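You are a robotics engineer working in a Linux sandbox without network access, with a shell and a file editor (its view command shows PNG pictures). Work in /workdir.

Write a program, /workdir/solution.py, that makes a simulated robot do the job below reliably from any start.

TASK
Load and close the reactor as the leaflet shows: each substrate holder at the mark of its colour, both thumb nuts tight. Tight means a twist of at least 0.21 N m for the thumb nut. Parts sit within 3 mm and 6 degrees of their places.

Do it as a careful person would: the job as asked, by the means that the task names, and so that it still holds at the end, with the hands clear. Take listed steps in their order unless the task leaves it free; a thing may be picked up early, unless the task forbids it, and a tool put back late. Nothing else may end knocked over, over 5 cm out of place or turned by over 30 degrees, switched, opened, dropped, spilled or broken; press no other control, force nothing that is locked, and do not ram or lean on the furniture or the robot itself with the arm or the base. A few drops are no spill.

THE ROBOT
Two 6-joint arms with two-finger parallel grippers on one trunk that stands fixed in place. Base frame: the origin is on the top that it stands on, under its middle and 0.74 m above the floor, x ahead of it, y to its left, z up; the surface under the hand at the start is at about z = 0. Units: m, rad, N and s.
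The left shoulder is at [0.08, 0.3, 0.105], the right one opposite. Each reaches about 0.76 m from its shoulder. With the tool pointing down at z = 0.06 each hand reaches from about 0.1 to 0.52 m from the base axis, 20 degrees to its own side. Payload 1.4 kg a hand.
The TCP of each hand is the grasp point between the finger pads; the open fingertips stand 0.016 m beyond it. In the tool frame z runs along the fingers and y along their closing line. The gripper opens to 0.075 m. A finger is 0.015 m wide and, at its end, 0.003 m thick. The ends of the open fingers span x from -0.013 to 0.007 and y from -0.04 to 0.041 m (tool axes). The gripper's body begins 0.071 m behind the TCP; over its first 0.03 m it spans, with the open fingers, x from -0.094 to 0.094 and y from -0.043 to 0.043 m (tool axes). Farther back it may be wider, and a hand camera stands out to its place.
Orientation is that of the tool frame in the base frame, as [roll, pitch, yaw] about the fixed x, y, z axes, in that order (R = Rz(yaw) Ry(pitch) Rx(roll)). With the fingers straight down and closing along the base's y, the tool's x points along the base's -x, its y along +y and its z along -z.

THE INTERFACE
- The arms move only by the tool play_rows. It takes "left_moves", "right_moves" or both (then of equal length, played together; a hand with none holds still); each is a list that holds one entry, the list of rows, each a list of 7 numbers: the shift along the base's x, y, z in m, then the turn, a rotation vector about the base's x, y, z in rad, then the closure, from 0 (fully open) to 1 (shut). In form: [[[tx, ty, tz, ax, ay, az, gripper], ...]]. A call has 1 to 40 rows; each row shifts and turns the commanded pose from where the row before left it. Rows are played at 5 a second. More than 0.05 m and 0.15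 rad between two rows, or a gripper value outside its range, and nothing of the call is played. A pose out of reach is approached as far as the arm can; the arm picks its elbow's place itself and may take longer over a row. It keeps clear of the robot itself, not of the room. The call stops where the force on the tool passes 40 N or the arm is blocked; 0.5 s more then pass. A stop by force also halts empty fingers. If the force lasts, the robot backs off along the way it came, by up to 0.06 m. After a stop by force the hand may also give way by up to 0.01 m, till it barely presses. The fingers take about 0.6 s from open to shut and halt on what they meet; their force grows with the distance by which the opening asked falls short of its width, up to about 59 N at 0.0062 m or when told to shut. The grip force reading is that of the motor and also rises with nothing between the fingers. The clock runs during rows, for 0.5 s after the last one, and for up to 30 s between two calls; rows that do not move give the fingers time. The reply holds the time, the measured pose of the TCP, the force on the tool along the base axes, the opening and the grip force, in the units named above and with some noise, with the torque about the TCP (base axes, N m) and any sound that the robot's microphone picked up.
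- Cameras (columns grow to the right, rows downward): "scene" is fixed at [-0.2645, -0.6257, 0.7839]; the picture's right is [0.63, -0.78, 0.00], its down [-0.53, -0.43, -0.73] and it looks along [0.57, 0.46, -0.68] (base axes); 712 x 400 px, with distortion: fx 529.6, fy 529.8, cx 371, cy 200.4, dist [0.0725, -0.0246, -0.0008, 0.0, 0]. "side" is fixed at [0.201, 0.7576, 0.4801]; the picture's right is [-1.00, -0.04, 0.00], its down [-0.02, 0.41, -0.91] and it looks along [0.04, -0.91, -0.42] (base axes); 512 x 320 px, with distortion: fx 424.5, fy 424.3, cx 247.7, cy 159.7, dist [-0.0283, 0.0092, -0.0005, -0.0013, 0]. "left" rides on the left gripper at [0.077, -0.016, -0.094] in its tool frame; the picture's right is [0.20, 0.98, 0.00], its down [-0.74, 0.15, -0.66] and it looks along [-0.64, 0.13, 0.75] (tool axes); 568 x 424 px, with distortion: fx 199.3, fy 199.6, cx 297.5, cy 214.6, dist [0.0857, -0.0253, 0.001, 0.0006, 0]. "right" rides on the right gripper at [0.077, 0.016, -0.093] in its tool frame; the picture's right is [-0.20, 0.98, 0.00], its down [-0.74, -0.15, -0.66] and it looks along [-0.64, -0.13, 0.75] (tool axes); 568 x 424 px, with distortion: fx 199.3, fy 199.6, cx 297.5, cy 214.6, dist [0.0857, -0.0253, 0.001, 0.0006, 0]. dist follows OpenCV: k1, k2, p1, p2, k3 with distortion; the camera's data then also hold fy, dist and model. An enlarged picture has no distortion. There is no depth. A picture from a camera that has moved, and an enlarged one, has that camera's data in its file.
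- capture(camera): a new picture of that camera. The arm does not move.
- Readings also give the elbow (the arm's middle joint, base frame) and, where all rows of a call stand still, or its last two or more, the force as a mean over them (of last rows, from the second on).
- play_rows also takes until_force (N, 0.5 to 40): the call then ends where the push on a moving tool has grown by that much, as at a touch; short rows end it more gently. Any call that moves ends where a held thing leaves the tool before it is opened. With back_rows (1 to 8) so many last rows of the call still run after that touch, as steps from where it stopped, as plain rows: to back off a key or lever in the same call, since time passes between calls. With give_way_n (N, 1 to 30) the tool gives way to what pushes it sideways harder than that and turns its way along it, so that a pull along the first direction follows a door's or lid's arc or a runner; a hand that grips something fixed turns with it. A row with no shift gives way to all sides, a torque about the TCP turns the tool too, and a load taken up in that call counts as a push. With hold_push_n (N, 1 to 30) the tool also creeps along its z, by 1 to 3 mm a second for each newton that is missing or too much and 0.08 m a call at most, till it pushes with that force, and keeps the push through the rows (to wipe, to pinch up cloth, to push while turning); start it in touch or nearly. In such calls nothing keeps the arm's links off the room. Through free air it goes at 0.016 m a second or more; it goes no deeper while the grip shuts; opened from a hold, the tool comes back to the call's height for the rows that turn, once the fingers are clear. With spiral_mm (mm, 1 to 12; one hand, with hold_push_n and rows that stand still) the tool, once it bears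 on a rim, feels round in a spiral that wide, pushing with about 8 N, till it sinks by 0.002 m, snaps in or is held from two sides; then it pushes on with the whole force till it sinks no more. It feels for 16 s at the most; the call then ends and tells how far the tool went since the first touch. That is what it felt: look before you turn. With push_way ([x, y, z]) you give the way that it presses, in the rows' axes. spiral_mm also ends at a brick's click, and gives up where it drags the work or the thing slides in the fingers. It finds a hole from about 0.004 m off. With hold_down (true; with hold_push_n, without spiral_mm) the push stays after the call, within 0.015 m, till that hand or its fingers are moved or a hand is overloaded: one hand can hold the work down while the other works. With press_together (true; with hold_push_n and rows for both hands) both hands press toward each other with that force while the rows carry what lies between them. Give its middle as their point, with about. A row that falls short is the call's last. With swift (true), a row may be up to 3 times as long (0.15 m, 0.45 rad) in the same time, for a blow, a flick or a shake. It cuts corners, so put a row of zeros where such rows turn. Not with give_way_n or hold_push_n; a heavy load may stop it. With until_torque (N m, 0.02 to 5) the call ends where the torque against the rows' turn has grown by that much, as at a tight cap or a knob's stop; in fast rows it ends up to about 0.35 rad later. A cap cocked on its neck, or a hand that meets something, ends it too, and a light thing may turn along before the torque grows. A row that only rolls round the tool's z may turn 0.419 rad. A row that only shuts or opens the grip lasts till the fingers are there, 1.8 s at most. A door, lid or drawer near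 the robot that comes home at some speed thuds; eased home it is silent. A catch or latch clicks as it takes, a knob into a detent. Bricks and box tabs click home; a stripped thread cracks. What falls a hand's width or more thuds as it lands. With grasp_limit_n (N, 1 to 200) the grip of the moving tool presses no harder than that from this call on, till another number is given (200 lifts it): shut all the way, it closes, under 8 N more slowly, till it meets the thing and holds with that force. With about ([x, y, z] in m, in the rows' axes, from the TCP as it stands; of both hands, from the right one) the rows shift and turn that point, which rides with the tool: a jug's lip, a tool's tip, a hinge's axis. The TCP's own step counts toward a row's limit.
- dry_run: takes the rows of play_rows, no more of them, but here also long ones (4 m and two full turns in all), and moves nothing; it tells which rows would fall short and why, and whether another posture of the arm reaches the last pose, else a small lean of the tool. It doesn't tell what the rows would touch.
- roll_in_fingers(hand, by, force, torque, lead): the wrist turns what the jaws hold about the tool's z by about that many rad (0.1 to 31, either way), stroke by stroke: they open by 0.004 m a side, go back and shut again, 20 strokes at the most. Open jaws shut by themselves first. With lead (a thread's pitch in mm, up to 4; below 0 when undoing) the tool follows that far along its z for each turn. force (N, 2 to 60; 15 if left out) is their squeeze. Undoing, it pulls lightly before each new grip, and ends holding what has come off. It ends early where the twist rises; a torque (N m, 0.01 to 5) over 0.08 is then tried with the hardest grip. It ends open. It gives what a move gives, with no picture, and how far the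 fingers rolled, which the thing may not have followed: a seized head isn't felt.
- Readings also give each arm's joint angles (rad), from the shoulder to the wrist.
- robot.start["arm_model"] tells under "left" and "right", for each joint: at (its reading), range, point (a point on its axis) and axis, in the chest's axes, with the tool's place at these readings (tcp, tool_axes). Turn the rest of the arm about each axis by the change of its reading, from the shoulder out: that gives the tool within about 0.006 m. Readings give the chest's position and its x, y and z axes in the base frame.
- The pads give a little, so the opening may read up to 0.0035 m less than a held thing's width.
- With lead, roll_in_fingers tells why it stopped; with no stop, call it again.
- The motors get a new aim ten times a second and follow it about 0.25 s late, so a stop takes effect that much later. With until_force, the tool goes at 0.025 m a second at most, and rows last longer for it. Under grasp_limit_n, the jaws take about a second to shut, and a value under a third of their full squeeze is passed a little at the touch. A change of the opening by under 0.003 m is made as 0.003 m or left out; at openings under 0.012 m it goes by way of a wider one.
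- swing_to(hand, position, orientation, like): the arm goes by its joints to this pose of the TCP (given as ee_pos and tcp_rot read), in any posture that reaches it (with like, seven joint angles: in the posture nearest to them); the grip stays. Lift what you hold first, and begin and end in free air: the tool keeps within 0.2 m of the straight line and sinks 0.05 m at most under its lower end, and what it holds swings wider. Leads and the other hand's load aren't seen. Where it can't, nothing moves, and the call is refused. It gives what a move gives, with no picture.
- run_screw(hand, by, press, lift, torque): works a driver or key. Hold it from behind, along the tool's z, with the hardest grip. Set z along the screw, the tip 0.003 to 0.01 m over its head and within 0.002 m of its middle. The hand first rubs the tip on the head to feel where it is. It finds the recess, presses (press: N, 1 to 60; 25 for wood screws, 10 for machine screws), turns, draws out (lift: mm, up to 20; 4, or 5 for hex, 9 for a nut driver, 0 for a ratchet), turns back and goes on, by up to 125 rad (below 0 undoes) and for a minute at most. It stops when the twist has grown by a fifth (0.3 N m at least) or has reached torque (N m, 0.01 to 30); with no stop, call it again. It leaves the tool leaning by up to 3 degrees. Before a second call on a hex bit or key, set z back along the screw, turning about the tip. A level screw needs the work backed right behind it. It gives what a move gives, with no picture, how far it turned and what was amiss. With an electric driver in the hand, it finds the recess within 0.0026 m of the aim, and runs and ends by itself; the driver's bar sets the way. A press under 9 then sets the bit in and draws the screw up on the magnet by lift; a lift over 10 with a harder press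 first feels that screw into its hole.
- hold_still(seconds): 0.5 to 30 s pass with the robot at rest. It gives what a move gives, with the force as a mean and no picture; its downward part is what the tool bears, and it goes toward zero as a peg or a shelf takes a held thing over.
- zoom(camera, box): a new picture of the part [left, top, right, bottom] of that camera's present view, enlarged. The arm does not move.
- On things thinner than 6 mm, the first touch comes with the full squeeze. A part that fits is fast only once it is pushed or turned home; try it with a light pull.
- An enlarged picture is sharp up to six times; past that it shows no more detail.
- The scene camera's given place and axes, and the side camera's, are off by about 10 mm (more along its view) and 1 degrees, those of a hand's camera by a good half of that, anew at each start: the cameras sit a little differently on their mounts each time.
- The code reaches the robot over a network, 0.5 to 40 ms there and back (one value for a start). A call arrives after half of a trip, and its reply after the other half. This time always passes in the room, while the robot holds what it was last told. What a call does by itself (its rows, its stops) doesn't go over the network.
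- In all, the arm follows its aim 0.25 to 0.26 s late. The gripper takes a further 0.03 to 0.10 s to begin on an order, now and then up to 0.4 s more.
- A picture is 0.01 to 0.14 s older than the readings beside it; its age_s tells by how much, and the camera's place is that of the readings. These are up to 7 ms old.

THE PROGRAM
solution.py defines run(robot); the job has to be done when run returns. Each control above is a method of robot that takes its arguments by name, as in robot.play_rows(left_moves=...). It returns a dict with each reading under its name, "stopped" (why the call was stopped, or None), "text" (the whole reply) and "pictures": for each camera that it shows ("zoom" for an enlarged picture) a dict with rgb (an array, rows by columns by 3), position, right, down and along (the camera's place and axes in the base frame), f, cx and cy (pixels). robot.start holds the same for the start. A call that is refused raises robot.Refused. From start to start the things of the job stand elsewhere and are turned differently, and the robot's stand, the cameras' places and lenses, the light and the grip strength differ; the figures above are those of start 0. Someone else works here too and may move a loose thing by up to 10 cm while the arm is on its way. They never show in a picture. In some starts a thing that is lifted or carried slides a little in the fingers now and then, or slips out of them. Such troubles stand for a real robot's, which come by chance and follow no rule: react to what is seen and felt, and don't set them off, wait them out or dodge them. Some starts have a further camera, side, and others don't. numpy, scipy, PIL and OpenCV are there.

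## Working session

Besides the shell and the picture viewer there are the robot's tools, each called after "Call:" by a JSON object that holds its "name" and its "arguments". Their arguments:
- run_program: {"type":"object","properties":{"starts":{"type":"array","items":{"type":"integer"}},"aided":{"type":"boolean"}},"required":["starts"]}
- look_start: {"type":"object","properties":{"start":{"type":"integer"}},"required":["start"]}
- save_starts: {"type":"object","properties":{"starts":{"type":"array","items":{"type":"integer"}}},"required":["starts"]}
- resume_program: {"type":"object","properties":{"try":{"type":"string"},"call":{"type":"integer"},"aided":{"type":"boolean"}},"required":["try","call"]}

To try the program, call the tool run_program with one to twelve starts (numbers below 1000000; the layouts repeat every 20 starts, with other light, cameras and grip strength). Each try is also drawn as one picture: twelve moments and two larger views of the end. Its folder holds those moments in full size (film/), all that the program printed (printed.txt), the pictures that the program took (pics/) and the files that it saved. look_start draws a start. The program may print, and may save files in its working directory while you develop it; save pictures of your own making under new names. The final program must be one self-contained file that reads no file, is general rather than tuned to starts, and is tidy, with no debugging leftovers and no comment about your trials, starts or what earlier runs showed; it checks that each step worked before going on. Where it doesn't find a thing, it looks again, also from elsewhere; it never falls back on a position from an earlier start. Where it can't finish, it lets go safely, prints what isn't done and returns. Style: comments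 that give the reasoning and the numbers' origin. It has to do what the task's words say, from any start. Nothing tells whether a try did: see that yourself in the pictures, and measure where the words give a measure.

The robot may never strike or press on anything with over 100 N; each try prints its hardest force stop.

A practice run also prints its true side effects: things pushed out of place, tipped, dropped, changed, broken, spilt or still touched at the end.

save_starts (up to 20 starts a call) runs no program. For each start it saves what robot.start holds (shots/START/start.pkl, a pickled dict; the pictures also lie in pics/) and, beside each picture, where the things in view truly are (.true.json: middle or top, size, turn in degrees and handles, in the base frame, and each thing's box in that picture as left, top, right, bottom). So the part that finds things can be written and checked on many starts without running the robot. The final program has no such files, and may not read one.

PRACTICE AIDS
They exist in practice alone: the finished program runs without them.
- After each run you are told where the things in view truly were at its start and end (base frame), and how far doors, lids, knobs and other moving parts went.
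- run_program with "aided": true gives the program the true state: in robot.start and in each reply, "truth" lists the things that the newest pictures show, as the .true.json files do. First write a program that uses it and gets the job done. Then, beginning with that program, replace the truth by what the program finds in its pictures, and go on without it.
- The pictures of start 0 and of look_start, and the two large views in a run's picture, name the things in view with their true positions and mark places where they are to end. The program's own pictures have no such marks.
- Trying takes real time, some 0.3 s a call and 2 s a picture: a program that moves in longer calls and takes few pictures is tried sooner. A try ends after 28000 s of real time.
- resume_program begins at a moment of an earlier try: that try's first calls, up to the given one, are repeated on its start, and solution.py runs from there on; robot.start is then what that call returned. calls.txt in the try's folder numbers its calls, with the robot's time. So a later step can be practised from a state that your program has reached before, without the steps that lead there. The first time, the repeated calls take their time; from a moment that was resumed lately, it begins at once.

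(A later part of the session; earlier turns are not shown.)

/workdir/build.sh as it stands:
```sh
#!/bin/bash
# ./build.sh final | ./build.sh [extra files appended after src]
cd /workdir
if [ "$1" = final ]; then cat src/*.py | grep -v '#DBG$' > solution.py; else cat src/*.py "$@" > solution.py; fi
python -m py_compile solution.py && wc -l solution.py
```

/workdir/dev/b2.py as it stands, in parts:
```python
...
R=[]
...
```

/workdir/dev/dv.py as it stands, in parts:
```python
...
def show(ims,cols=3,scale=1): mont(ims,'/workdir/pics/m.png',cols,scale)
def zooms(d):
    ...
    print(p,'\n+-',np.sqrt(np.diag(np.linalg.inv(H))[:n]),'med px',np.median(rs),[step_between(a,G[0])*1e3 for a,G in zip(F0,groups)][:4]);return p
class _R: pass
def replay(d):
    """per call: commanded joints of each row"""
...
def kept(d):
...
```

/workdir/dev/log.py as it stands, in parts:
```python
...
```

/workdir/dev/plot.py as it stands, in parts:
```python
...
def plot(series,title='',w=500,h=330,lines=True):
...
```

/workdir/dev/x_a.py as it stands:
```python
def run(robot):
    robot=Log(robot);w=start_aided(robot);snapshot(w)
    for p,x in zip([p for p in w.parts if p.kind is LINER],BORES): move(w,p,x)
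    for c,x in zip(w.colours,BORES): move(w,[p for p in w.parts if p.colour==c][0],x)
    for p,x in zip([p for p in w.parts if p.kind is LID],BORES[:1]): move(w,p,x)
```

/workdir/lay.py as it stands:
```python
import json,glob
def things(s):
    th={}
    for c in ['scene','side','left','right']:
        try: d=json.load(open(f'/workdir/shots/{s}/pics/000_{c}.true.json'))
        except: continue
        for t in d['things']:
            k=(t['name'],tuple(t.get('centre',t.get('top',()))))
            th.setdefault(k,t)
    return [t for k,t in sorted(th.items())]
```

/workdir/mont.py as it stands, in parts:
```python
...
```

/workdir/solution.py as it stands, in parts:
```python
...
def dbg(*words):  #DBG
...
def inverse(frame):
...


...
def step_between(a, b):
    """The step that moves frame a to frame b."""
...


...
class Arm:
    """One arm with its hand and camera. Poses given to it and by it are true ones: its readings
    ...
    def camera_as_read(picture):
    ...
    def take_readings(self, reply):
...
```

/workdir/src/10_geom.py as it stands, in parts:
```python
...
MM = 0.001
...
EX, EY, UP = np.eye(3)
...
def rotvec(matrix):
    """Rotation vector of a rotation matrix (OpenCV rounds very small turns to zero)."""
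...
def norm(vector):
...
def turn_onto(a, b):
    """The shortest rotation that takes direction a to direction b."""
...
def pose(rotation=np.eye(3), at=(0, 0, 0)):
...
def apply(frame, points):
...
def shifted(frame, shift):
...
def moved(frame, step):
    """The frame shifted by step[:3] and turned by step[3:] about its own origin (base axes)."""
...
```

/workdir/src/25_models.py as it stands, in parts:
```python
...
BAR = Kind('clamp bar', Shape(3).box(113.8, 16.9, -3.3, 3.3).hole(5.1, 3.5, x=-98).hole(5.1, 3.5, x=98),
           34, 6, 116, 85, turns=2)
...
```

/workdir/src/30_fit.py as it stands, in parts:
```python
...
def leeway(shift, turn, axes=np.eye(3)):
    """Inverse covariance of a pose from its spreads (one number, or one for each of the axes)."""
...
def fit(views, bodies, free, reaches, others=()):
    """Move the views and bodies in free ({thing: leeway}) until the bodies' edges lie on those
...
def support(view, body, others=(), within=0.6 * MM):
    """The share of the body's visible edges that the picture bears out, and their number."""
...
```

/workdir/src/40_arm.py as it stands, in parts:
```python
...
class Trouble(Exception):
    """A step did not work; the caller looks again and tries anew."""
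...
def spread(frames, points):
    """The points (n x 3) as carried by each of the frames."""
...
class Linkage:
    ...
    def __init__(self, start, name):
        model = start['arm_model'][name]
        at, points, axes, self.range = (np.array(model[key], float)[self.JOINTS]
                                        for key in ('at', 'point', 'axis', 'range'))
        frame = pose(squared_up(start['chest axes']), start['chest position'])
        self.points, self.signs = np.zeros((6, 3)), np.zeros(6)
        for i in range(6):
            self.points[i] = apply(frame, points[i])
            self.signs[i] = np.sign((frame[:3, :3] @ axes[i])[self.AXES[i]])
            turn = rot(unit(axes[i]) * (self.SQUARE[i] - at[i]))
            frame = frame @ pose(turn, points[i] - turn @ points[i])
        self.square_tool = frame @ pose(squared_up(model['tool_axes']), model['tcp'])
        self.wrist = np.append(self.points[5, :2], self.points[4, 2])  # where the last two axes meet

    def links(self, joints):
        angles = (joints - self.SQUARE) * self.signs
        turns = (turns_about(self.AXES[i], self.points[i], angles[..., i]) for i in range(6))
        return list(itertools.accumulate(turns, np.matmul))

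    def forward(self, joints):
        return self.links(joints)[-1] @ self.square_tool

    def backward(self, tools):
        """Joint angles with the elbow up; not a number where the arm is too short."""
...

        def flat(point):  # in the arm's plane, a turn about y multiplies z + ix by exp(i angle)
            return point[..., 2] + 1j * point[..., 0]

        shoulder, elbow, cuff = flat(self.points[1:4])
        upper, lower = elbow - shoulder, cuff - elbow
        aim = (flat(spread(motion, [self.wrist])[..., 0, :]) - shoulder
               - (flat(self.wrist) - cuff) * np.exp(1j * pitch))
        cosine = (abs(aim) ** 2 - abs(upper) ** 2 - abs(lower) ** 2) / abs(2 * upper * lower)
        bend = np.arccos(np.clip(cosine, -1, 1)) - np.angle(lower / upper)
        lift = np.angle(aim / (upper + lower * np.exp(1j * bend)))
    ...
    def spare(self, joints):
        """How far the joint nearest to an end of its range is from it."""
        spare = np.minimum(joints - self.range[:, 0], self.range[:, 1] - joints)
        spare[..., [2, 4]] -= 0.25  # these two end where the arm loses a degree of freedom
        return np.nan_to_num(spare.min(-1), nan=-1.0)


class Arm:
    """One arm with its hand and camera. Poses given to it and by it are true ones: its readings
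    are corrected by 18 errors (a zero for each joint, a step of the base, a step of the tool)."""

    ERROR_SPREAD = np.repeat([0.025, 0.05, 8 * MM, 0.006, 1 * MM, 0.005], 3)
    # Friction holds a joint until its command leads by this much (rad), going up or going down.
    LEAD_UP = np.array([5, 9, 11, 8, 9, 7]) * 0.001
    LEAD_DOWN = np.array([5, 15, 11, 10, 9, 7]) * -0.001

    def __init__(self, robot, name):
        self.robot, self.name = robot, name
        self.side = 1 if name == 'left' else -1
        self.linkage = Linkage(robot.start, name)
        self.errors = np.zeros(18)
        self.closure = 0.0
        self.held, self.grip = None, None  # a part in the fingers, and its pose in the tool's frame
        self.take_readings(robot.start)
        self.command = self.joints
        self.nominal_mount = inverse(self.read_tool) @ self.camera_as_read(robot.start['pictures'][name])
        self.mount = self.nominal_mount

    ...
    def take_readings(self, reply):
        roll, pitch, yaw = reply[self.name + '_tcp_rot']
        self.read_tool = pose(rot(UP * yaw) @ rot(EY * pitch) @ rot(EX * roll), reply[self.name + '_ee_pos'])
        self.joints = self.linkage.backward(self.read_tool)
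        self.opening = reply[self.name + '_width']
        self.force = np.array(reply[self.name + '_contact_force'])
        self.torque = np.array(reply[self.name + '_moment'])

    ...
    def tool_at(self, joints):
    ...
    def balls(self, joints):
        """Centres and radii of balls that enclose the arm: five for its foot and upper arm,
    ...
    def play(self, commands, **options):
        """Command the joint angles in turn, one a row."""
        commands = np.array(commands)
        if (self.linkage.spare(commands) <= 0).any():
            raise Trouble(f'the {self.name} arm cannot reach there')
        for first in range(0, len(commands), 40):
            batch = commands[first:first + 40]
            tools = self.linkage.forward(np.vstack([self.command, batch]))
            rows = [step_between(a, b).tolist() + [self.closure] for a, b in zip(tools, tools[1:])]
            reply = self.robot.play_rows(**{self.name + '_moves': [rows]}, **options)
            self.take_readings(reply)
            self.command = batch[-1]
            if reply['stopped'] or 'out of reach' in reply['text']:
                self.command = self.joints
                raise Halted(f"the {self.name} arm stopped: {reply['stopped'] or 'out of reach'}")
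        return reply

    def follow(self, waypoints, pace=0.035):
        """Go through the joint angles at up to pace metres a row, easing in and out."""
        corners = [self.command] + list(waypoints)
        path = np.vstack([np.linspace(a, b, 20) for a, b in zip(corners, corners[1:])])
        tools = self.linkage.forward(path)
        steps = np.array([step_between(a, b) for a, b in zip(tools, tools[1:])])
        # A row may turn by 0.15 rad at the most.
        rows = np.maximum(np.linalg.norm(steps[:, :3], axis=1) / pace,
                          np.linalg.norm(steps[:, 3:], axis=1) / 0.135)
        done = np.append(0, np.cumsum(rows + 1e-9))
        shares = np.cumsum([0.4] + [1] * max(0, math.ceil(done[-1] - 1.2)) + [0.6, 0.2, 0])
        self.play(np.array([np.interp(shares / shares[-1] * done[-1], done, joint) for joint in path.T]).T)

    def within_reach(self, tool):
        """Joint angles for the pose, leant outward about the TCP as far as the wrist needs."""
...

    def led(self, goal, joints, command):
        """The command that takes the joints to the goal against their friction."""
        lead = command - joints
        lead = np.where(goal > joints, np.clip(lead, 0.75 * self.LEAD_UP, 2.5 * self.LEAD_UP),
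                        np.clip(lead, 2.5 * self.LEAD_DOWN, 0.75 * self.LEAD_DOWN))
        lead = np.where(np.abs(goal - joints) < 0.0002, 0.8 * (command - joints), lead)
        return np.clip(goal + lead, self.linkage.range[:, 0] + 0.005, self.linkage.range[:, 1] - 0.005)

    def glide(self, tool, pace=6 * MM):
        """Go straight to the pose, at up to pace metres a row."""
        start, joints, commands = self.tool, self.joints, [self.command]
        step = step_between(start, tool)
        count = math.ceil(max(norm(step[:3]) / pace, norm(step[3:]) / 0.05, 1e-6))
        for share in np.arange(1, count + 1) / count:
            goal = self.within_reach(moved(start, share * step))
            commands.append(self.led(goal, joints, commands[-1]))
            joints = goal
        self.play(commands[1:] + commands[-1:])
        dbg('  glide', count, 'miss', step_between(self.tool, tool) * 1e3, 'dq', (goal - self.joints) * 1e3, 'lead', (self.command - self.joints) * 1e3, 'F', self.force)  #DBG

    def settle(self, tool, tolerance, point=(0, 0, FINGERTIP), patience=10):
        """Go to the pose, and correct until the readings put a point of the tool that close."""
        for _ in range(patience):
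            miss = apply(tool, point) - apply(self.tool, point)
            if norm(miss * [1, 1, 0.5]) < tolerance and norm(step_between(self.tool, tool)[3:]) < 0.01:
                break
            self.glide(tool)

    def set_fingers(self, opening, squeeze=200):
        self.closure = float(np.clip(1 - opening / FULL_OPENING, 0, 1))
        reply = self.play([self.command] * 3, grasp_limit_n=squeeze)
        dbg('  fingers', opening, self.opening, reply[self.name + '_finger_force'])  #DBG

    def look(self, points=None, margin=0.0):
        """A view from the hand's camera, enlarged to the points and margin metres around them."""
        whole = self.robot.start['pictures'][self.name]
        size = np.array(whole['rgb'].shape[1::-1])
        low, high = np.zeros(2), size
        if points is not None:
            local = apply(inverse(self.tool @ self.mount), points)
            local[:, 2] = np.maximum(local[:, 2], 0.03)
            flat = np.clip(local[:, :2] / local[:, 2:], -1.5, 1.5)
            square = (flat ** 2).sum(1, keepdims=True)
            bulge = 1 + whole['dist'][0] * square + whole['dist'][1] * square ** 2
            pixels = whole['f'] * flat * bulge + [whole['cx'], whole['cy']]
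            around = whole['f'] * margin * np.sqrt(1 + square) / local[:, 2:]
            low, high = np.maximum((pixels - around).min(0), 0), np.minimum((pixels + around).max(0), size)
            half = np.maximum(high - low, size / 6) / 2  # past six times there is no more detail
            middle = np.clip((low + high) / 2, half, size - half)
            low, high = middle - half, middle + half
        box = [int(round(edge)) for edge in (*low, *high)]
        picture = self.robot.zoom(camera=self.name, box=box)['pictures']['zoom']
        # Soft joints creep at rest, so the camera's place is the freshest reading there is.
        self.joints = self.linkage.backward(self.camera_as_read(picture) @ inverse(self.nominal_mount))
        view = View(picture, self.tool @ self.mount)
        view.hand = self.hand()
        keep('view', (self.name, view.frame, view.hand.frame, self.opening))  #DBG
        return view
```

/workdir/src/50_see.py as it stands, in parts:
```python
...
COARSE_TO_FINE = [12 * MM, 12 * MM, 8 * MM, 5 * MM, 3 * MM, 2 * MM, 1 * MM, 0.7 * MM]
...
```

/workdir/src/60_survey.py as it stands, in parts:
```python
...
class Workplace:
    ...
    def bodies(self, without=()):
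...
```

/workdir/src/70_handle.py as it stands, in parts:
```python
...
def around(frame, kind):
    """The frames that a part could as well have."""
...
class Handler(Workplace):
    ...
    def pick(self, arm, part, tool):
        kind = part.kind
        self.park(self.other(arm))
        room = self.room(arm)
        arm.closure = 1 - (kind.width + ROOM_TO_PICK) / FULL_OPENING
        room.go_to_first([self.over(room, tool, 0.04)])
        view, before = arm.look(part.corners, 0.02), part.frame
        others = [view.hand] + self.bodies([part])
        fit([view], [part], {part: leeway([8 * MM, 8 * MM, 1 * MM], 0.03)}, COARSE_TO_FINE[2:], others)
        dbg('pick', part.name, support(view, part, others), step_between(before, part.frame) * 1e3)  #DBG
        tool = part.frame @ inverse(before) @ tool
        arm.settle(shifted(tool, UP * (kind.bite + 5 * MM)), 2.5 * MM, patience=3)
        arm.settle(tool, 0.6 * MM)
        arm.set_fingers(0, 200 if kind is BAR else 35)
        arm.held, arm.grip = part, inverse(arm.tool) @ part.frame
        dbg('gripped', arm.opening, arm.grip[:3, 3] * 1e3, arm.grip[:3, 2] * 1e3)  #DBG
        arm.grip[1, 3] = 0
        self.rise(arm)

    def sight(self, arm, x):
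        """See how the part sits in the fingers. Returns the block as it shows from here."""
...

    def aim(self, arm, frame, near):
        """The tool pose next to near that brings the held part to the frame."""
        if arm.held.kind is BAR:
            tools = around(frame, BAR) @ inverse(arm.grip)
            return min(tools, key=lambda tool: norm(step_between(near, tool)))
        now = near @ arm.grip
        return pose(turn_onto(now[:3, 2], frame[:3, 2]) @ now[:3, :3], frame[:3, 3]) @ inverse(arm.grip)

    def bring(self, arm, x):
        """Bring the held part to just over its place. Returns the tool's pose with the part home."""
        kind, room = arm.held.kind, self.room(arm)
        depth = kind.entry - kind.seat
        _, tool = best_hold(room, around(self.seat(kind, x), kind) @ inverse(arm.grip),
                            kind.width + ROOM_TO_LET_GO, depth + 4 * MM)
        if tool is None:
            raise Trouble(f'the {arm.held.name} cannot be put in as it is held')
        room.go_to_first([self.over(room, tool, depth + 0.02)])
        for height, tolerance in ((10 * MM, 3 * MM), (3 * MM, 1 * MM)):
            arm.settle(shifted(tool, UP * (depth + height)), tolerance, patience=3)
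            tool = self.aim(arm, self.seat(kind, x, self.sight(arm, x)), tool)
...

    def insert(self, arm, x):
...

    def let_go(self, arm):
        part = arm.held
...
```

View /workdir/pics/m.png

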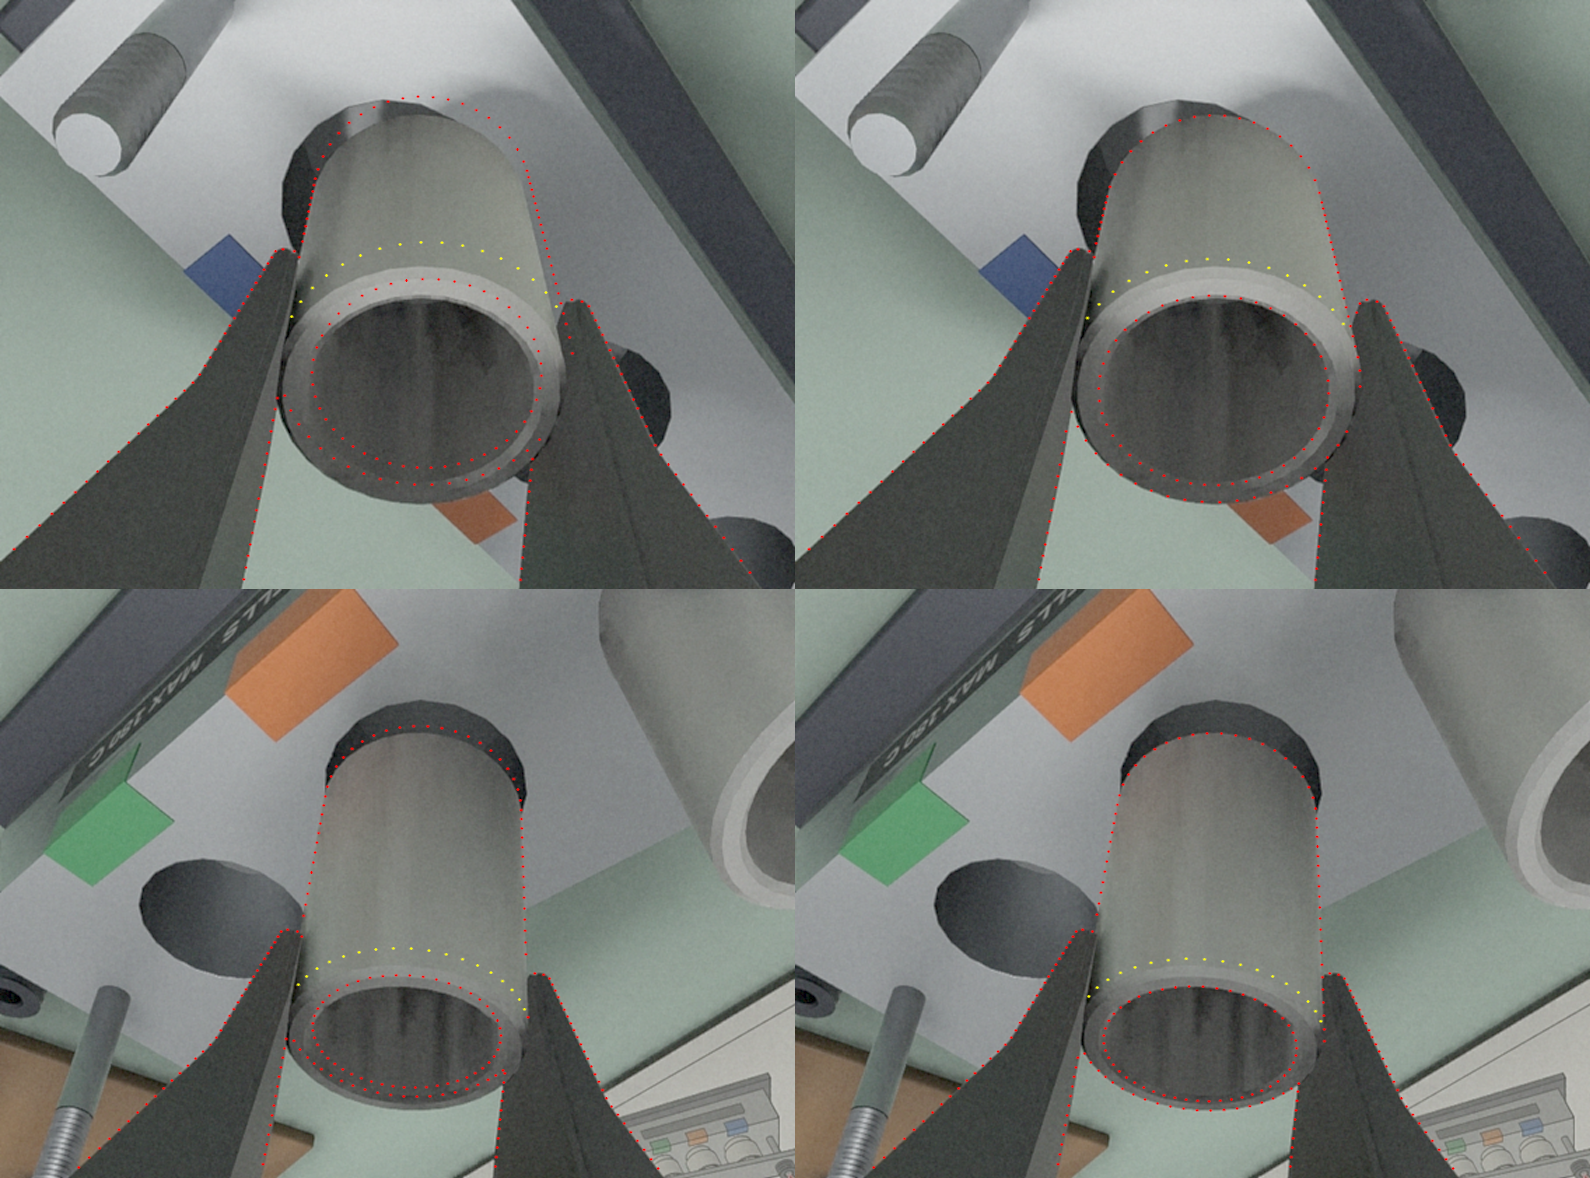

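```bash
cd /workdir && sed -i 's/_R()/Fake()/; s/class _R/class Fake/' dev/dv.py dev/b2.py && python dev/b2.py runs/008_start4 && cat > dev/b3.py <<'E'
import sys;sys.path.insert(0,'/workdir/dev')
from dv import *
from plot import plot
R=pickle.load(open('/workdir/dev/hyst.pkl','rb'));ims=[]
for j in range(6):
    D=np.array([r[1:] for r in R if r[0]==j])*1e3
    ims.append(plot([(D[:,0,j],D[:,2,j]-D[:,0,j]),(D[:,0,j],D[:,3,j]-D[:,2,j])],f'j{j+1}: read-cmd (red), true-read (blue) vs cmd',420,280))
show(ims,3,1)
for t in (11,14,22,50):
    D=np.array([r[1:] for r in R if r[0]==t])*1e3;print(t,'read-cmd sd',(D[:,2]-D[:,0]).std(0),'true-read sd',(D[:,3]-D[:,2]).std(0),'cart',D[:,4].std(0),'pic-reply',np.abs(D[:,2]-D[:,1]).mean(0))
E
python dev/b3.py
```

```text
right [ 0.61 -0.07  1.84  1.22  1.38 -0.88]
11 read-cmd sd [5.65 7.45 9.44 7.4  6.34 5.09] true-read sd [3.16 0.77 1.56 0.54 1.76 1.75] cart [0.49 0.72 0.47 1.92 1.45 3.52] pic-reply [1.88 2.98 4.4  0.95 1.22 1.9 ]
14 read-cmd sd [4.94 7.35 7.12 6.98 7.48 8.11] true-read sd [2.92 0.72 0.79 0.9  1.37 0.95] cart [0.41 0.76 0.1  1.29 0.74 3.42] pic-reply [1.94 2.8  4.18 1.15 1.37 2.37]
22 read-cmd sd [4.22 7.87 6.26 7.06 8.73 7.09] true-read sd [2.32 0.86 0.96 0.77 1.8  1.06] cart [0.49 0.73 0.2  1.31 1.29 3.11] pic-reply [1.6  3.14 4.13 0.76 1.22 1.96]
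50 read-cmd sd [4.97 2.98 4.17 2.8  3.77 5.71] true-read sd [1.09 0.51 0.71 0.5  0.69 0.75] cart [0.23 0.2  0.12 0.45 0.56 0.97] pic-reply [1.42 3.14 4.12 0.74 1.4  1.34]
```

View /workdir/pics/m.png

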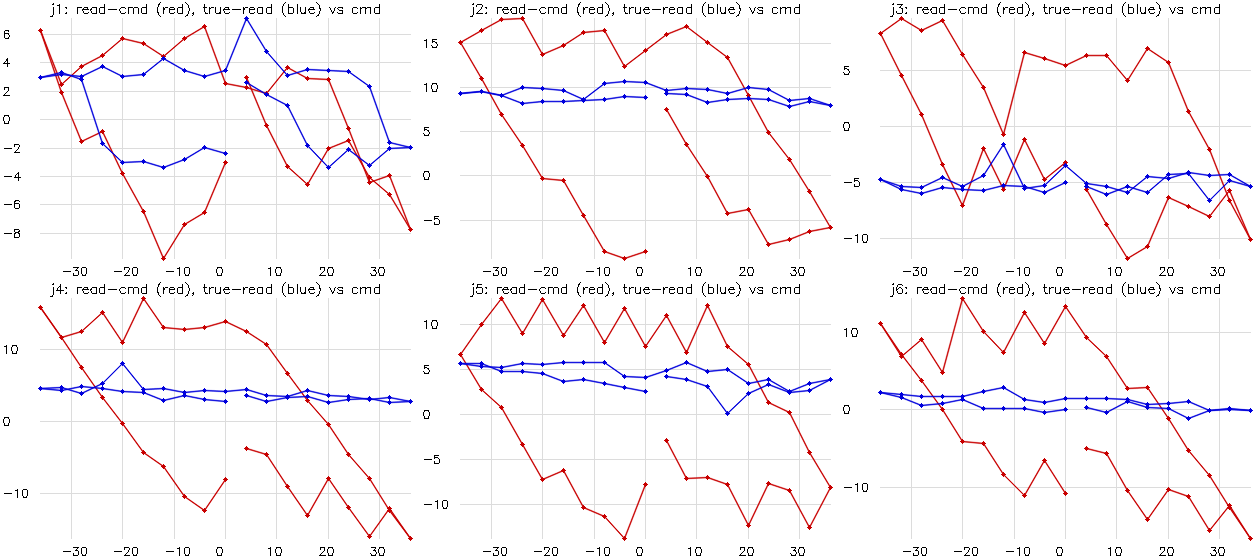

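```bash
cd /workdir
python - <<'E'
import sys;sys.path.insert(0,'/workdir/dev')
from dv import *
L,Z=zooms('runs/008_start4');rb=Fake();rb.start=L[0][3]
a=Arm(rb,'right');print({k:v for k,v in L[0][3]['pictures']['right'].items()})
k=0
for c,p,last,n in Z:
    if c!='right':continue
    a.take_readings(last);k+=1
    if n<40 or k%40==0 or 60<k<66: print(n,step_between(a.nominal_mount,inverse(a.read_tool)@a.camera_as_read(p))*1e3,a.joints,(a.joints-np.array(last['right_joint angles'])[a.linkage.JOINTS])*1e3)
print(p)
E
```

```text
{'position': array([ 0.32, -0.28,  0.22]), 'right': array([0.21, 0.98, 0.01]), 'down': array([ 0.75, -0.16,  0.64]), 'along': array([ 0.63, -0.12, -0.77]), 'f': 199.3, 'cx': 297.5, 'cy': 214.6, 'fy': 199.6, 'dist': array([ 0.09, -0.03,  0.  ,  0.  ,  0.  ]), 'model': 'radial', 'age_s': 0.095, 'file': 'runs/008_start4/pics/000_right.png'}
5 [ 0.1  -0.16  0.14 -1.23 -0.94  0.08] [ 0.18 -0.24  1.74  1.48  1.27  0.01] [ 0.59  1.09 -0.98 -0.22  0.08  0.41]
7 [-0.17 -0.67  0.08  0.87  0.31  0.72] [ 1.45 -1.    2.34  1.15  2.31 -0.44] [-2.78 -0.95  1.73 -2.32 -1.57 -3.08]
8 [-0.17 -0.67  0.08  0.87  0.35  0.71] [ 1.45 -1.    2.34  1.15  2.31 -0.44] [-2.78 -0.95  1.73 -2.32 -1.57 -3.08]
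10 [ 0.22 -0.46  0.33 -0.84 -1.    0.01] [-0.21 -1.22  2.45  0.95  0.83  0.67] [-1.52  0.26 -0.34  1.97 -0.38 -1.64]
11 [ 0.22 -0.46  0.33 -0.84 -1.    0.01] [-0.21 -1.22  2.45  0.95  0.83  0.67] [-1.52  0.26 -0.34  1.97 -0.38 -1.64]
13 [-0.01 -1.25 -0.51 -0.39 -0.23  1.05] [ 1.24  0.04  1.64  1.43  2.03 -0.82] [ 0.25 -0.29  1.93 -1.8   1.3  -1.31]
14 [-0.01 -1.25 -0.51 -0.39 -0.23  1.05] [ 1.24  0.04  1.64  1.43  2.03 -0.82] [ 0.25 -0.29  1.93 -1.8   1.3  -1.31]
16 [-0.3  -1.21  0.44  0.52 -1.06  0.6 ] [ 0.57 -0.94  2.13  1.15  1.58 -1.25] [-4.03  0.15  0.25  0.86 -2.13 -2.88]
17 [-0.3  -1.21  0.44  0.73 -0.66  0.68] [ 0.57 -0.94  2.13  1.15  1.58 -1.25] [-4.03  0.15  0.25  0.86 -2.13 -2.88]
19 [ 0.44 -0.74  0.35 -0.75  0.21  0.04] [-0.97 -0.58  2.21  1.5   0.65  0.8 ] [ 0.16  1.66  0.44  0.57  0.15 -0.36]
21 [ 0.59 -0.55  0.22 -1.12  0.23  0.58] [ 0.75 -1.21  2.38  1.06  1.78  1.94] [-4.18  0.14 -1.14  0.85 -3.98 -2.93]
99 [-0.42 -0.88 -0.26  0.39 -0.73  0.52] [ 0.58 -0.06  1.84  1.22  1.39 -0.88] [-1.1   0.17  0.79 -0.73 -2.01 -2.58]
141 [-0.28 -0.86 -0.14  0.76 -1.94  0.61] [ 0.6  -0.04  1.84  1.22  1.39 -0.88] [-1.97  1.15 -0.6   0.22  0.41 -1.69]
143 [-0.35 -0.85 -0.35  0.3  -1.47  0.15] [ 0.6  -0.05  1.84  1.22  1.39 -0.88] [-0.18  0.57  1.09  0.28  0.12 -1.42]
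145 [-0.29 -0.95 -0.38  0.04 -0.84  0.13] [ 0.6  -0.05  1.84  1.22  1.39 -0.88] [-0.7  -0.19  1.76 -0.39 -0.21 -1.46]
147 [-0.48 -1.03 -0.09 -1.06 -0.2  -0.2 ] [ 0.6  -0.06  1.84  1.22  1.39 -0.88] [-1.36 -1.39  2.17 -1.   -0.17 -0.99]
149 [-0.44 -0.93 -0.13  0.55 -1.71 -0.07] [ 0.6  -0.06  1.84  1.22  1.39 -0.88] [-1.99 -0.57  0.63  1.19  0.12 -0.98]
179 [-0.32 -1.01 -0.07  1.06 -1.56 -0.66] [ 0.6  -0.09  1.84  1.22  1.39 -0.88] [-0.78  1.03  0.84  0.53 -0.67 -0.9 ]
259 [-0.07 -1.04 -0.02  0.84 -1.98 -0.13] [ 0.6  -0.07  1.84  1.22  1.39 -0.88] [-1.08  1.03 -0.35  2.17  0.35  0.01]
339 [-0.17 -1.1  -0.36  0.38 -1.29 -1.37] [ 0.6  -0.07  1.84  1.21  1.39 -0.88] [ 0.14  1.14  0.74 -0.96  0.06 -0.09]
419 [-0.17 -0.86 -0.3  -0.59 -2.02 -0.23] [ 0.6  -0.07  1.84  1.21  1.38 -0.86] [ 0.54  0.42  1.65 -1.96  1.97 -0.54]
499 [-0.34 -0.76 -0.48  0.8  -1.29 -0.08] [ 0.62 -0.06  1.83  1.22  1.39 -0.87] [-1.75  1.69  0.5   0.69 -0.98 -1.22]
{'position': array([ 0.26, -0.25,  0.21]), 'right': array([-0.96,  0.28,  0.07]), 'down': array([0.22, 0.55, 0.81]), 'along': array([ 0.19,  0.79, -0.58]), 'f': 351.5, 'cx': 268.4, 'cy': 372.8, 'age_s': 0.105, 'file': 'runs/008_start4/pics/591_zoom.png'}
```

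```bash
cd /workdir && python - <<'E'
p='/workdir/src/40_arm.py';s=open(p).read()
a=s.index("    # Friction holds a joint");b=s.index("    def __init__(self, robot, name)")
s=s[:a]+'''    # A sliding joint trails its command by DRAG, less SAG (rad). It sticks until the command is
    # about 0.006 rad farther still, and then jumps, so it cannot be moved by less than that.
    DRAG = np.array([4, 9, 6, 10, 8, 8]) * 0.001
    SAG = np.array([0, 4, 0, 0, 0, 0]) * 0.001

'''+s[b:]
s=s.replace("        self.take_readings(robot.start)\n","        self.bias, self.trim, self.nudged = np.zeros(6), np.zeros(6), None\n        self.take_readings(robot.start)\n")
s=s.replace("self.joints = self.linkage.backward(self.read_tool)\n","self.joints = self.linkage.backward(self.read_tool) + self.bias\n")
s=s.replace('''        # Soft joints creep at rest, so the camera's place is the freshest reading there is.
        self.joints = self.linkage.backward(self.camera_as_read(picture) @ inverse(self.nominal_mount))
''','''        # The camera's place is the finest reading; that of the tool is up to 1 mm off it.
        joints = self.linkage.backward(self.camera_as_read(picture) @ inverse(self.nominal_mount))
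        self.bias, self.joints = self.bias + joints - self.joints, joints
''')
s=s.replace('''        corners = [self.command] + list(waypoints)
''','''        corners, self.trim = [self.command] + list(waypoints), np.zeros(6)
''')
s=s.replace('''        commands = np.array(commands)
        if (self.linkage.spare(commands) <= 0).any():
''','''        commands, self.nudged = np.clip(commands, *(self.linkage.range + [0.004, -0.004]).T), None
        if (self.linkage.spare(commands) <= 0).any():
''')
a=s.index("    def led(self");b=s.index("    def set_fingers")
s=s[:a]+'''    def glide(self, tool, pace=6 * MM):
        """Go straight to the pose at up to pace metres a row, leading each joint by its drag."""
        start = self.tool
        step = step_between(start, tool)
        count = math.ceil(max(norm(step[:3]) / pace, norm(step[3:]) / 0.05, 2))
        path = np.array([self.joints] + [self.within_reach(moved(start, share * step))
                                         for share in np.arange(1, count + 1) / count])
        recent = path[1:] - path[np.maximum(np.arange(count) - 2, 0)]
        leads = self.DRAG * np.clip(recent / 0.004, -1, 1) - self.SAG + self.trim
        ready = np.linspace(self.command, self.joints + 0.7 * leads[0], 3)[1:]
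        self.play(np.vstack([ready, path[1:] + leads, path[-1] + leads[-1]]))
        dbg('  glide', count, 'miss', step_between(self.tool, tool) * 1e3, 'dq', (path[-1] - self.joints) * 1e3, 'F', self.force)  #DBG

    def nudge(self, change, point):
        """Turn joints by small amounts. Each backs off and comes up to its goal from the same side,
        the one that lowers the point, so that its last miss tells what to allow for."""
        if self.nudged:
            moving, goal = self.nudged
            self.trim = np.clip(self.trim + moving * (goal - self.joints), -0.025, 0.025)
        moving, goal = np.abs(change) > 0.0012, self.joints + change
        way = np.where(self.linkage.rates(self.joints, point)[2] > 0.02, -1, 1)
        middle = goal - self.SAG + self.trim
        back = np.where(moving, middle - way * (self.DRAG + 0.014), self.command)
        end = np.where(moving, middle + way * self.DRAG, self.command)
        self.play(np.vstack([np.linspace(self.command, back, 3)[1:], np.linspace(back, end, 5), end]))
        self.nudged = moving, goal
        dbg('  nudge', change * 1e3, 'left', (goal - self.joints) * 1e3)  #DBG

    def correct(self, miss, point, with_yaw=False):
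        """Make up for the miss (a step) of a point that rides on the tool. Small misses are left
        to the shoulder and the wrist, since every joint that moves adds its own scatter."""
        rates, change = self.linkage.rates(self.joints + self.errors[:6], point), np.zeros(6)
        if norm(miss[:2]) > 3.5 * MM or norm(miss[3:5]) > 0.018:
            change = np.linalg.solve(rates, miss)
            change[np.abs(change) < 0.003] = 0
        else:
            rows, joints = ([0, 1, 2, 5], [1, 3, 4, 5]) if with_yaw else ([0, 1, 2], [1, 3, 4])
            change[joints] = np.linalg.solve(rates[np.ix_(rows, joints)], miss[rows])
            change[1] *= abs(change[1]) > 0.002
        self.nudge(change, point)

    def settle(self, tool, tolerance, patience=4):
        """Go to the pose, and correct until the readings put the TCP that close."""
        self.glide(tool)
        for _ in range(patience):
            if norm(tool[:3, 3] - self.tool[:3, 3]) < tolerance:
                break
            self.correct(step_between(self.tool, tool), tool[:3, 3])

    def dip_way(self, point):
        """How the point moves, per metre down, as the shoulder alone turns; and by what angle."""
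        rate = self.linkage.rates(self.joints + self.errors[:6], point)[:, 1]
        return rate / -rate[2], -1 / rate[2]

    def dip(self, depth, point):
        """Lower the point by the shoulder alone. That lies about as high as the work, so the way is
        nearly straight down, and friction holds all other joints exactly where they are."""
        end = self.command.copy()
        end[1] = (self.joints + np.sign(depth) * self.DRAG - self.SAG + self.trim)[1] + depth * self.dip_way(point)[1]
        self.play(np.vstack([np.linspace(self.command, end, 5)[1:], end]))
        dbg('  dip', depth, 'F', self.force)  #DBG

'''+s[b:]
open(p,'w').write(s)

p='/workdir/src/70_handle.py';s=open(p).read()
s=s.replace('''        arm.settle(shifted(tool, UP * (kind.bite + 5 * MM)), 2.5 * MM, patience=3)
        arm.settle(tool, 0.6 * MM)
        arm.set_fingers(0, 200 if kind is BAR else 35)
''','''        arm.settle(shifted(tool, UP * (kind.bite + 5 * MM)), 2.5 * MM)
        view, before = arm.look(part.corners, 0.02), part.frame
        others = [view.hand] + self.bodies([part])
        fit([view], [part], {part: leeway(3 * MM, 0.01)}, COARSE_TO_FINE[4:], others)
        dbg('pick', part.name, support(view, part, others), step_between(before, part.frame) * 1e3)  #DBG
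        tool = shifted(tool, part.at - before[:3, 3])
        arm.settle(tool, 1.2 * MM)
        arm.set_fingers(0)
''')
a=s.index("        for height, tolerance in ((10");b=s.index("    def let_go")
s=s[:a]+'''        arm.glide(shifted(tool, UP * (depth + 10 * MM)))
        return tool

    def misalignment(self, arm, x):
        """The middle of the held part's underside, and the step that would take it to where it
        begins to enter."""
        part, block = arm.held, self.sight(arm, x)
        foot = part.at - part.kind.half * part.axis
        if part.kind is BAR:
            turn = min((step_between(part.frame, frame)[3:] for frame in around(block.frame, BAR)), key=norm)
        else:
            turn = rotvec(turn_onto(part.axis, block.axis))
        miss = np.append(apply(block.frame, (x, 0, part.kind.entry)) - foot, turn)
        dbg(' miss', miss * 1e3, [(t['centre'], t['tilt']) for t in self.robot.truth or [] if 'centre' in t and norm(t['centre'] - part.at) < 0.02])  #DBG
        return foot, miss

    def enter(self, arm, x):
        """Line the held part up 3 mm over its place, and dip it in."""
        for _ in range(25):
            foot, miss = self.misalignment(arm, x)
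            height = -miss[2]
            if height < -1.8 * MM:
                return
            way, _ = arm.dip_way(foot)
            landing = miss - height * way
            if norm(landing[:2]) + 0.098 * abs(landing[5]) < 0.5 * MM and norm(landing[3:5]) < 0.025 and height < 5 * MM:
                arm.dip(max(height, 0) + 4 * MM, foot)
            elif height < 1 * MM:
                arm.dip(height - 3 * MM, foot)
            else:
                arm.correct(np.append((miss - 3 * MM * way)[:3], miss[3:] - 3 * MM * way[3:]), foot, arm.held.kind is BAR)
        raise Trouble(f'the {arm.held.name} does not go in')

    def insert(self, arm, x):
        kind = arm.held.kind
        self.bring(arm, x)
        self.enter(arm, x)
        for _ in range(8):
            foot, miss = self.misalignment(arm, x)
            left = kind.entry - kind.seat - miss[2]
            if left < 1.5 * MM:
                break
            miss[2] = -min(left, 10 * MM)
            at_foot = pose(at=foot)
            arm.glide(moved(at_foot, miss) @ inverse(at_foot) @ arm.tool, 4 * MM)
        self.let_go(arm)

'''+s[b:]
a=s.index("    def aim(self");b=s.index("    def bring(")
s=s[:a]+s[b:]
open(p,'w').write(s)
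E
sed -i 's/for p,x in zip(\[p for p in w.parts if p.kind is LINER\],BORES)/for p,x in zip([p for p in w.parts if p.kind is LINER],BORES[:2])/; s/zip(w.colours,BORES)/zip(w.colours,BORES[:1])/' dev/x_a.py; ./build.sh dev/x_truth.py dev/x_a.py
```

```text
1308 solution.py
```

Call:
{"name": "run_program", "arguments": {"starts": [12], "aided": true}}

```text
start 12: the program crashed; ended at 32 s after 18 calls; force stops 0; side effects: none; picture: runs/009_start12/film.png
truly, at the start (base frame, m): reactor block middle [0.318, -0.089, 0.058], turned -107.0 degrees; white liner middle [0.383, 0.269, 0.034], turned -88.0 degrees; blue substrate holder middle [0.252, 0.201, 0.038], turned -44.0 degrees; liner lid middle [0.308, 0.266, 0.021], turned -88.0 degrees; white liner middle [0.419, 0.206, 0.034], turned 178.0 degrees; orange substrate holder middle [0.206, 0.141, 0.038], turned -107.0 degrees; liner lid middle [0.311, 0.193, 0.021], turned -88.0 degrees; white liner middle [0.389, 0.123, 0.034], turned -88.0 degrees; green substrate holder middle [0.22, 0.281, 0.038], turned -147.0 degrees; liner lid middle [0.297, 0.12, 0.021], turned 2.0 degrees; clamp bar middle [0.367, -0.429, 0.024], turned -89.0 degrees; disc spring pack middle [0.268, -0.269, 0.006], turned 128.0 degrees; disc spring pack middle [0.244, -0.378, 0.014], turned 9.0 degrees; thumb nut middle [0.321, -0.423, 0.017], turned 6.0 degrees; thumb nut middle [0.191, -0.429, 0.009], turned -66.0 degrees; reactor leaflet middle [0.573, -0.301, 0.133], turned -89.0 degrees
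truly, at the end (base frame, m): reactor block middle [0.318, -0.089, 0.058], turned -107.0 degrees; white liner middle [0.383, 0.269, 0.034], turned -88.0 degrees; blue substrate holder middle [0.252, 0.201, 0.038], turned -44.0 degrees; liner lid middle [0.308, 0.266, 0.021], turned -88.0 degrees; white liner middle [0.419, 0.206, 0.034], turned 178.0 degrees; orange substrate holder middle [0.206, 0.141, 0.038], turned -107.0 degrees; liner lid middle [0.311, 0.193, 0.021], turned -88.0 degrees; white liner middle [0.389, 0.123, 0.034], turned -88.0 degrees; green substrate holder middle [0.22, 0.281, 0.038], turned -147.0 degrees; liner lid middle [0.297, 0.12, 0.021], turned 2.0 degrees; clamp bar middle [0.367, -0.429, 0.024], turned -89.0 degrees; disc spring pack middle [0.268, -0.269, 0.006], turned 128.0 degrees; disc spring pack middle [0.244, -0.378, 0.014], turned 9.0 degrees; thumb nut middle [0.321, -0.423, 0.017], turned 6.0 degrees; thumb nut middle [0.191, -0.429, 0.009], turned -66.0 degrees; blue t-shirt middle [0.237, 0.473, 0.044], its own corners (two of the hem, then the upper outer ends) [[0.143, 0.464, 0.003], [0.247, 0.491, 0.002], [0.156, 0.344, 0.012], [0.168, 0.532, 0.001]], the middle of its top edge [0.347, 0.44, 0.005], 12% lying open
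Traceback (most recent call last):
  File "solution.py", line 1305, in run
    robot=Log(robot);w=start_aided(robot);snapshot(w)
                       ~~~~~~~~~~~^^^^^^^
  File "solution.py", line 1277, in start_aided
    w.calibrate()
    ~~~~~~~~~~~^^
  File "solution.py", line 1061, in calibrate
    room.go_to_first(postures[(0.15 * np.abs(postures - arm.command).max(1) - novelty).argsort()])
    ~~~~~~~~~~~~~~~~^^^^^^^^^^^^^^^^^^^^^^^^^^^^^^^^^^^^^^^^^^^^^^^^^^^^^^^^^^^^^^^^^^^^^^^^^^^^^^
  File "solution.py", line 866, in go_to_first
    return self.arm.follow(waypoints)
           ~~~~~~~~~~~~~~~^^^^^^^^^^^
  File "solution.py", line 692, in follow
    self.play(np.array([np.interp(shares / shares[-1] * done[-1], done, joint) for joint in path.T]).T)
    ~~~~~~~~~^^^^^^^^^^^^^^^^^^^^^^^^^^^^^^^^^^^^^^^^^^^^^^^^^^^^^^^^^^^^^^^^^^^^^^^^^^^^^^^^^^^^^^^^^^
  File "solution.py", line 678, in play
    raise Halted(f"the {self.name} arm stopped: {reply['stopped'] or 'out of reach'}")
<run_path>.Halted: the right arm stopped: out of reach
```

```bash
cd /workdir; tail -1 runs/009_start12/dbg.txt; python - <<'E'
import sys;sys.path.insert(0,'/workdir/dev')
from dv import *
L,arms,o=replay('runs/009_start12')
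a,Q,r=o[18];C,rad=a.balls(Q)
g=(np.linalg.norm(C[:,11:,None]-C[:,None,:5],axis=-1)-rad[11:,None]-rad[:5]).min((1,2))
print(len(Q));print(np.c_[Q,a.tool_at(Q)[:,:3,3],g*1e3][-6:]);print(r['right_joint angles'])
E
```

```text
[18 32s] REPLY play_rows None ["right hand out of reach, approached as far as the arm can: row 6 (row 6: the arm can't take that pose from this posture; short by 0.029 m and 0.122 rad)"]
26
[[  0.75   0.43   0.9    1.23   1.63   1.11   0.38   0.04   0.25 187.4 ]
 [  0.74   0.44   0.92   1.32   1.67   1.09   0.38   0.02   0.23 175.54]
 [  0.73   0.45   0.95   1.4    1.71   1.07   0.37  -0.     0.21 162.83]
 [  0.73   0.45   0.96   1.46   1.73   1.06   0.36  -0.02   0.2  155.01]
 [  0.73   0.46   0.97   1.47   1.74   1.05   0.36  -0.02   0.19 152.38]
 [  0.73   0.46   0.97   1.47   1.74   1.05   0.36  -0.02   0.19 152.38]]
[1.141, -0.857, 0.0, 1.583, 1.304, 2.059, 0.925]
```

```bash
cd /workdir && python - <<'E'
import sys;sys.path.insert(0,'/workdir/dev')
from dv import *
L,arms,o=replay('runs/009_start12')
a,Q,r=o[18];print(np.c_[Q,a.tool_at(Q)[:,:3,3]][:9]);print(r['right_ee_pos'],r['time'],r['stopped'])
for n in sorted(o)[-3:-1]: print(o[n][1][-1],o[n][2]['right_joint angles'],o[n][2]['time'])
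print(a.linkage.points)
for q in Q[:9]: print(np.linalg.svd(a.linkage.rates(q,a.tool_at(q)[:3,3]))[1][-1], norm((spread(a.linkage.links(q)[4],[a.linkage.wrist])[0]-a.linkage.points[0])[:2]))
E
```

```text
[[ 1.43 -0.62  1.74  1.45  2.15  1.01  0.14 -0.14  0.27]
 [ 1.41 -0.67  1.7   1.43  2.18  1.01  0.15 -0.15  0.3 ]
 [ 1.4  -0.73  1.65  1.41  2.2   1.01  0.15 -0.16  0.32]
 [ 1.38 -0.78  1.61  1.38  2.22  1.02  0.16 -0.17  0.35]
 [ 1.36 -0.84  1.56  1.36  2.24  1.02  0.16 -0.19  0.37]
 [-1.79 -0.47  1.57  3.22  0.87 -2.11  0.16 -0.21  0.4 ]
 [-1.81 -0.38  1.55  3.28  0.85 -2.11  0.16 -0.23  0.42]
 [-1.86 -0.44  1.48  3.36  0.91 -2.1   0.16 -0.2   0.43]
 [ 1.23 -0.71  1.37  1.28  2.17  1.05  0.17 -0.17  0.43]]
[0.1608, -0.1929, 0.3718] 32.2 None
[-0.09 -1.15  2.68  0.4   0.79  0.98] [-0.084, -1.155, 0.0, 2.67, 0.408, 0.799, 0.969] 26.4
[ 1.44 -0.59  1.76  1.46  2.14  1.  ] [1.428, -0.597, 0.0, 1.77, 1.447, 2.131, 0.995] 29.9
[[ 0.06 -0.3   0.06]
 [ 0.08 -0.3   0.11]
 [ 0.08 -0.3   0.37]
 [ 0.32 -0.3   0.43]
 [ 0.36 -0.3   0.36]
 [ 0.32 -0.3   0.32]]
0.061349535620210616 0.10236549966162657
0.04908883499695125 0.08105658182854851
0.035564078865381446 0.05780569412892678
0.02056422991509884 0.03273927677039138
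0.0038800227358444152 0.006006453085277942
0.014917361340883999 0.022190744632275185
0.03547306837097223 0.05172414107794565
0.013208634929502314 0.019331370164879853
0.01184278589653552 0.01762805609324838
```

```bash
cd /workdir && python - <<'E'
p='/workdir/src/40_arm.py';s=open(p).read()
s=s.replace('''
        def flat(point):  # in the arm's plane, a turn about y multiplies z + ix by exp(i angle)
            return point[..., 2] + 1j * point[..., 0]

        shoulder, elbow, cuff = flat(self.points[1:4])
        upper, lower = elbow - shoulder, cuff - elbow
        aim = (flat(spread(motion, [self.wrist])[..., 0, :]) - shoulder
               - (flat(self.wrist) - cuff) * np.exp(1j * pitch))
''','''        _, upper, lower, cuff = self.bones
        aim = self.flat(spread(motion, [self.wrist])[..., 0, :] - self.points[1]) - cuff * np.exp(1j * pitch)
''')
s=s.replace('''# where the last two axes meet

''','''# where the last two axes meet
        self.bones = np.diff(self.flat(np.vstack([self.points[:4], self.wrist])))

    @staticmethod
    def flat(points):
        """Points in the arm's plane as z + ix, which a turn about y multiplies by exp(i angle)."""
        return points[..., 2] + 1j * points[..., 0]

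''')
s=s.replace('''        """How far the joint nearest to an end of its range is from it."""
        spare = np.minimum(joints - self.range[:, 0], self.range[:, 1] - joints)
        spare[..., [2, 4]] -= 0.25  # these two end where the arm loses a degree of freedom
        return np.nan_to_num(spare.min(-1), nan=-1.0)
''','''        """How far (rad) the arm is from the nearest end of a joint's range, or from losing a degree
        of freedom: at the ends of the third and fifth joints, and with the wrist over its foot."""
        spare = np.minimum(joints - self.range[:, 0], self.range[:, 1] - joints)
        spare[..., [2, 4]] -= 0.25
        pitches = np.cumsum(((joints - self.SQUARE) * self.signs)[..., :4] * [0, 1, 1, 1], -1)
        wrist = np.exp(1j * pitches) @ self.bones
        return np.nan_to_num(np.minimum(spare.min(-1), np.angle(wrist) - 0.2), nan=-1.0)
''')
open(p,'w').write(s)
E
python - <<'E'
import sys;sys.path.insert(0,'/workdir/dev')
from dv import *
L,arms,o=replay('runs/009_start12')
a,Q,r=o[18];print(a.linkage.spare(Q[:5]),Q[0],a.linkage.spare(Q[0]))
E
./build.sh dev/x_truth.py dev/x_a.py
```

```text
[ 0.08  0.02 -0.05 -0.12 -0.19] [ 1.43 -0.62  1.74  1.45  2.15  1.01] 0.08161781924633982
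1311 solution.py
```

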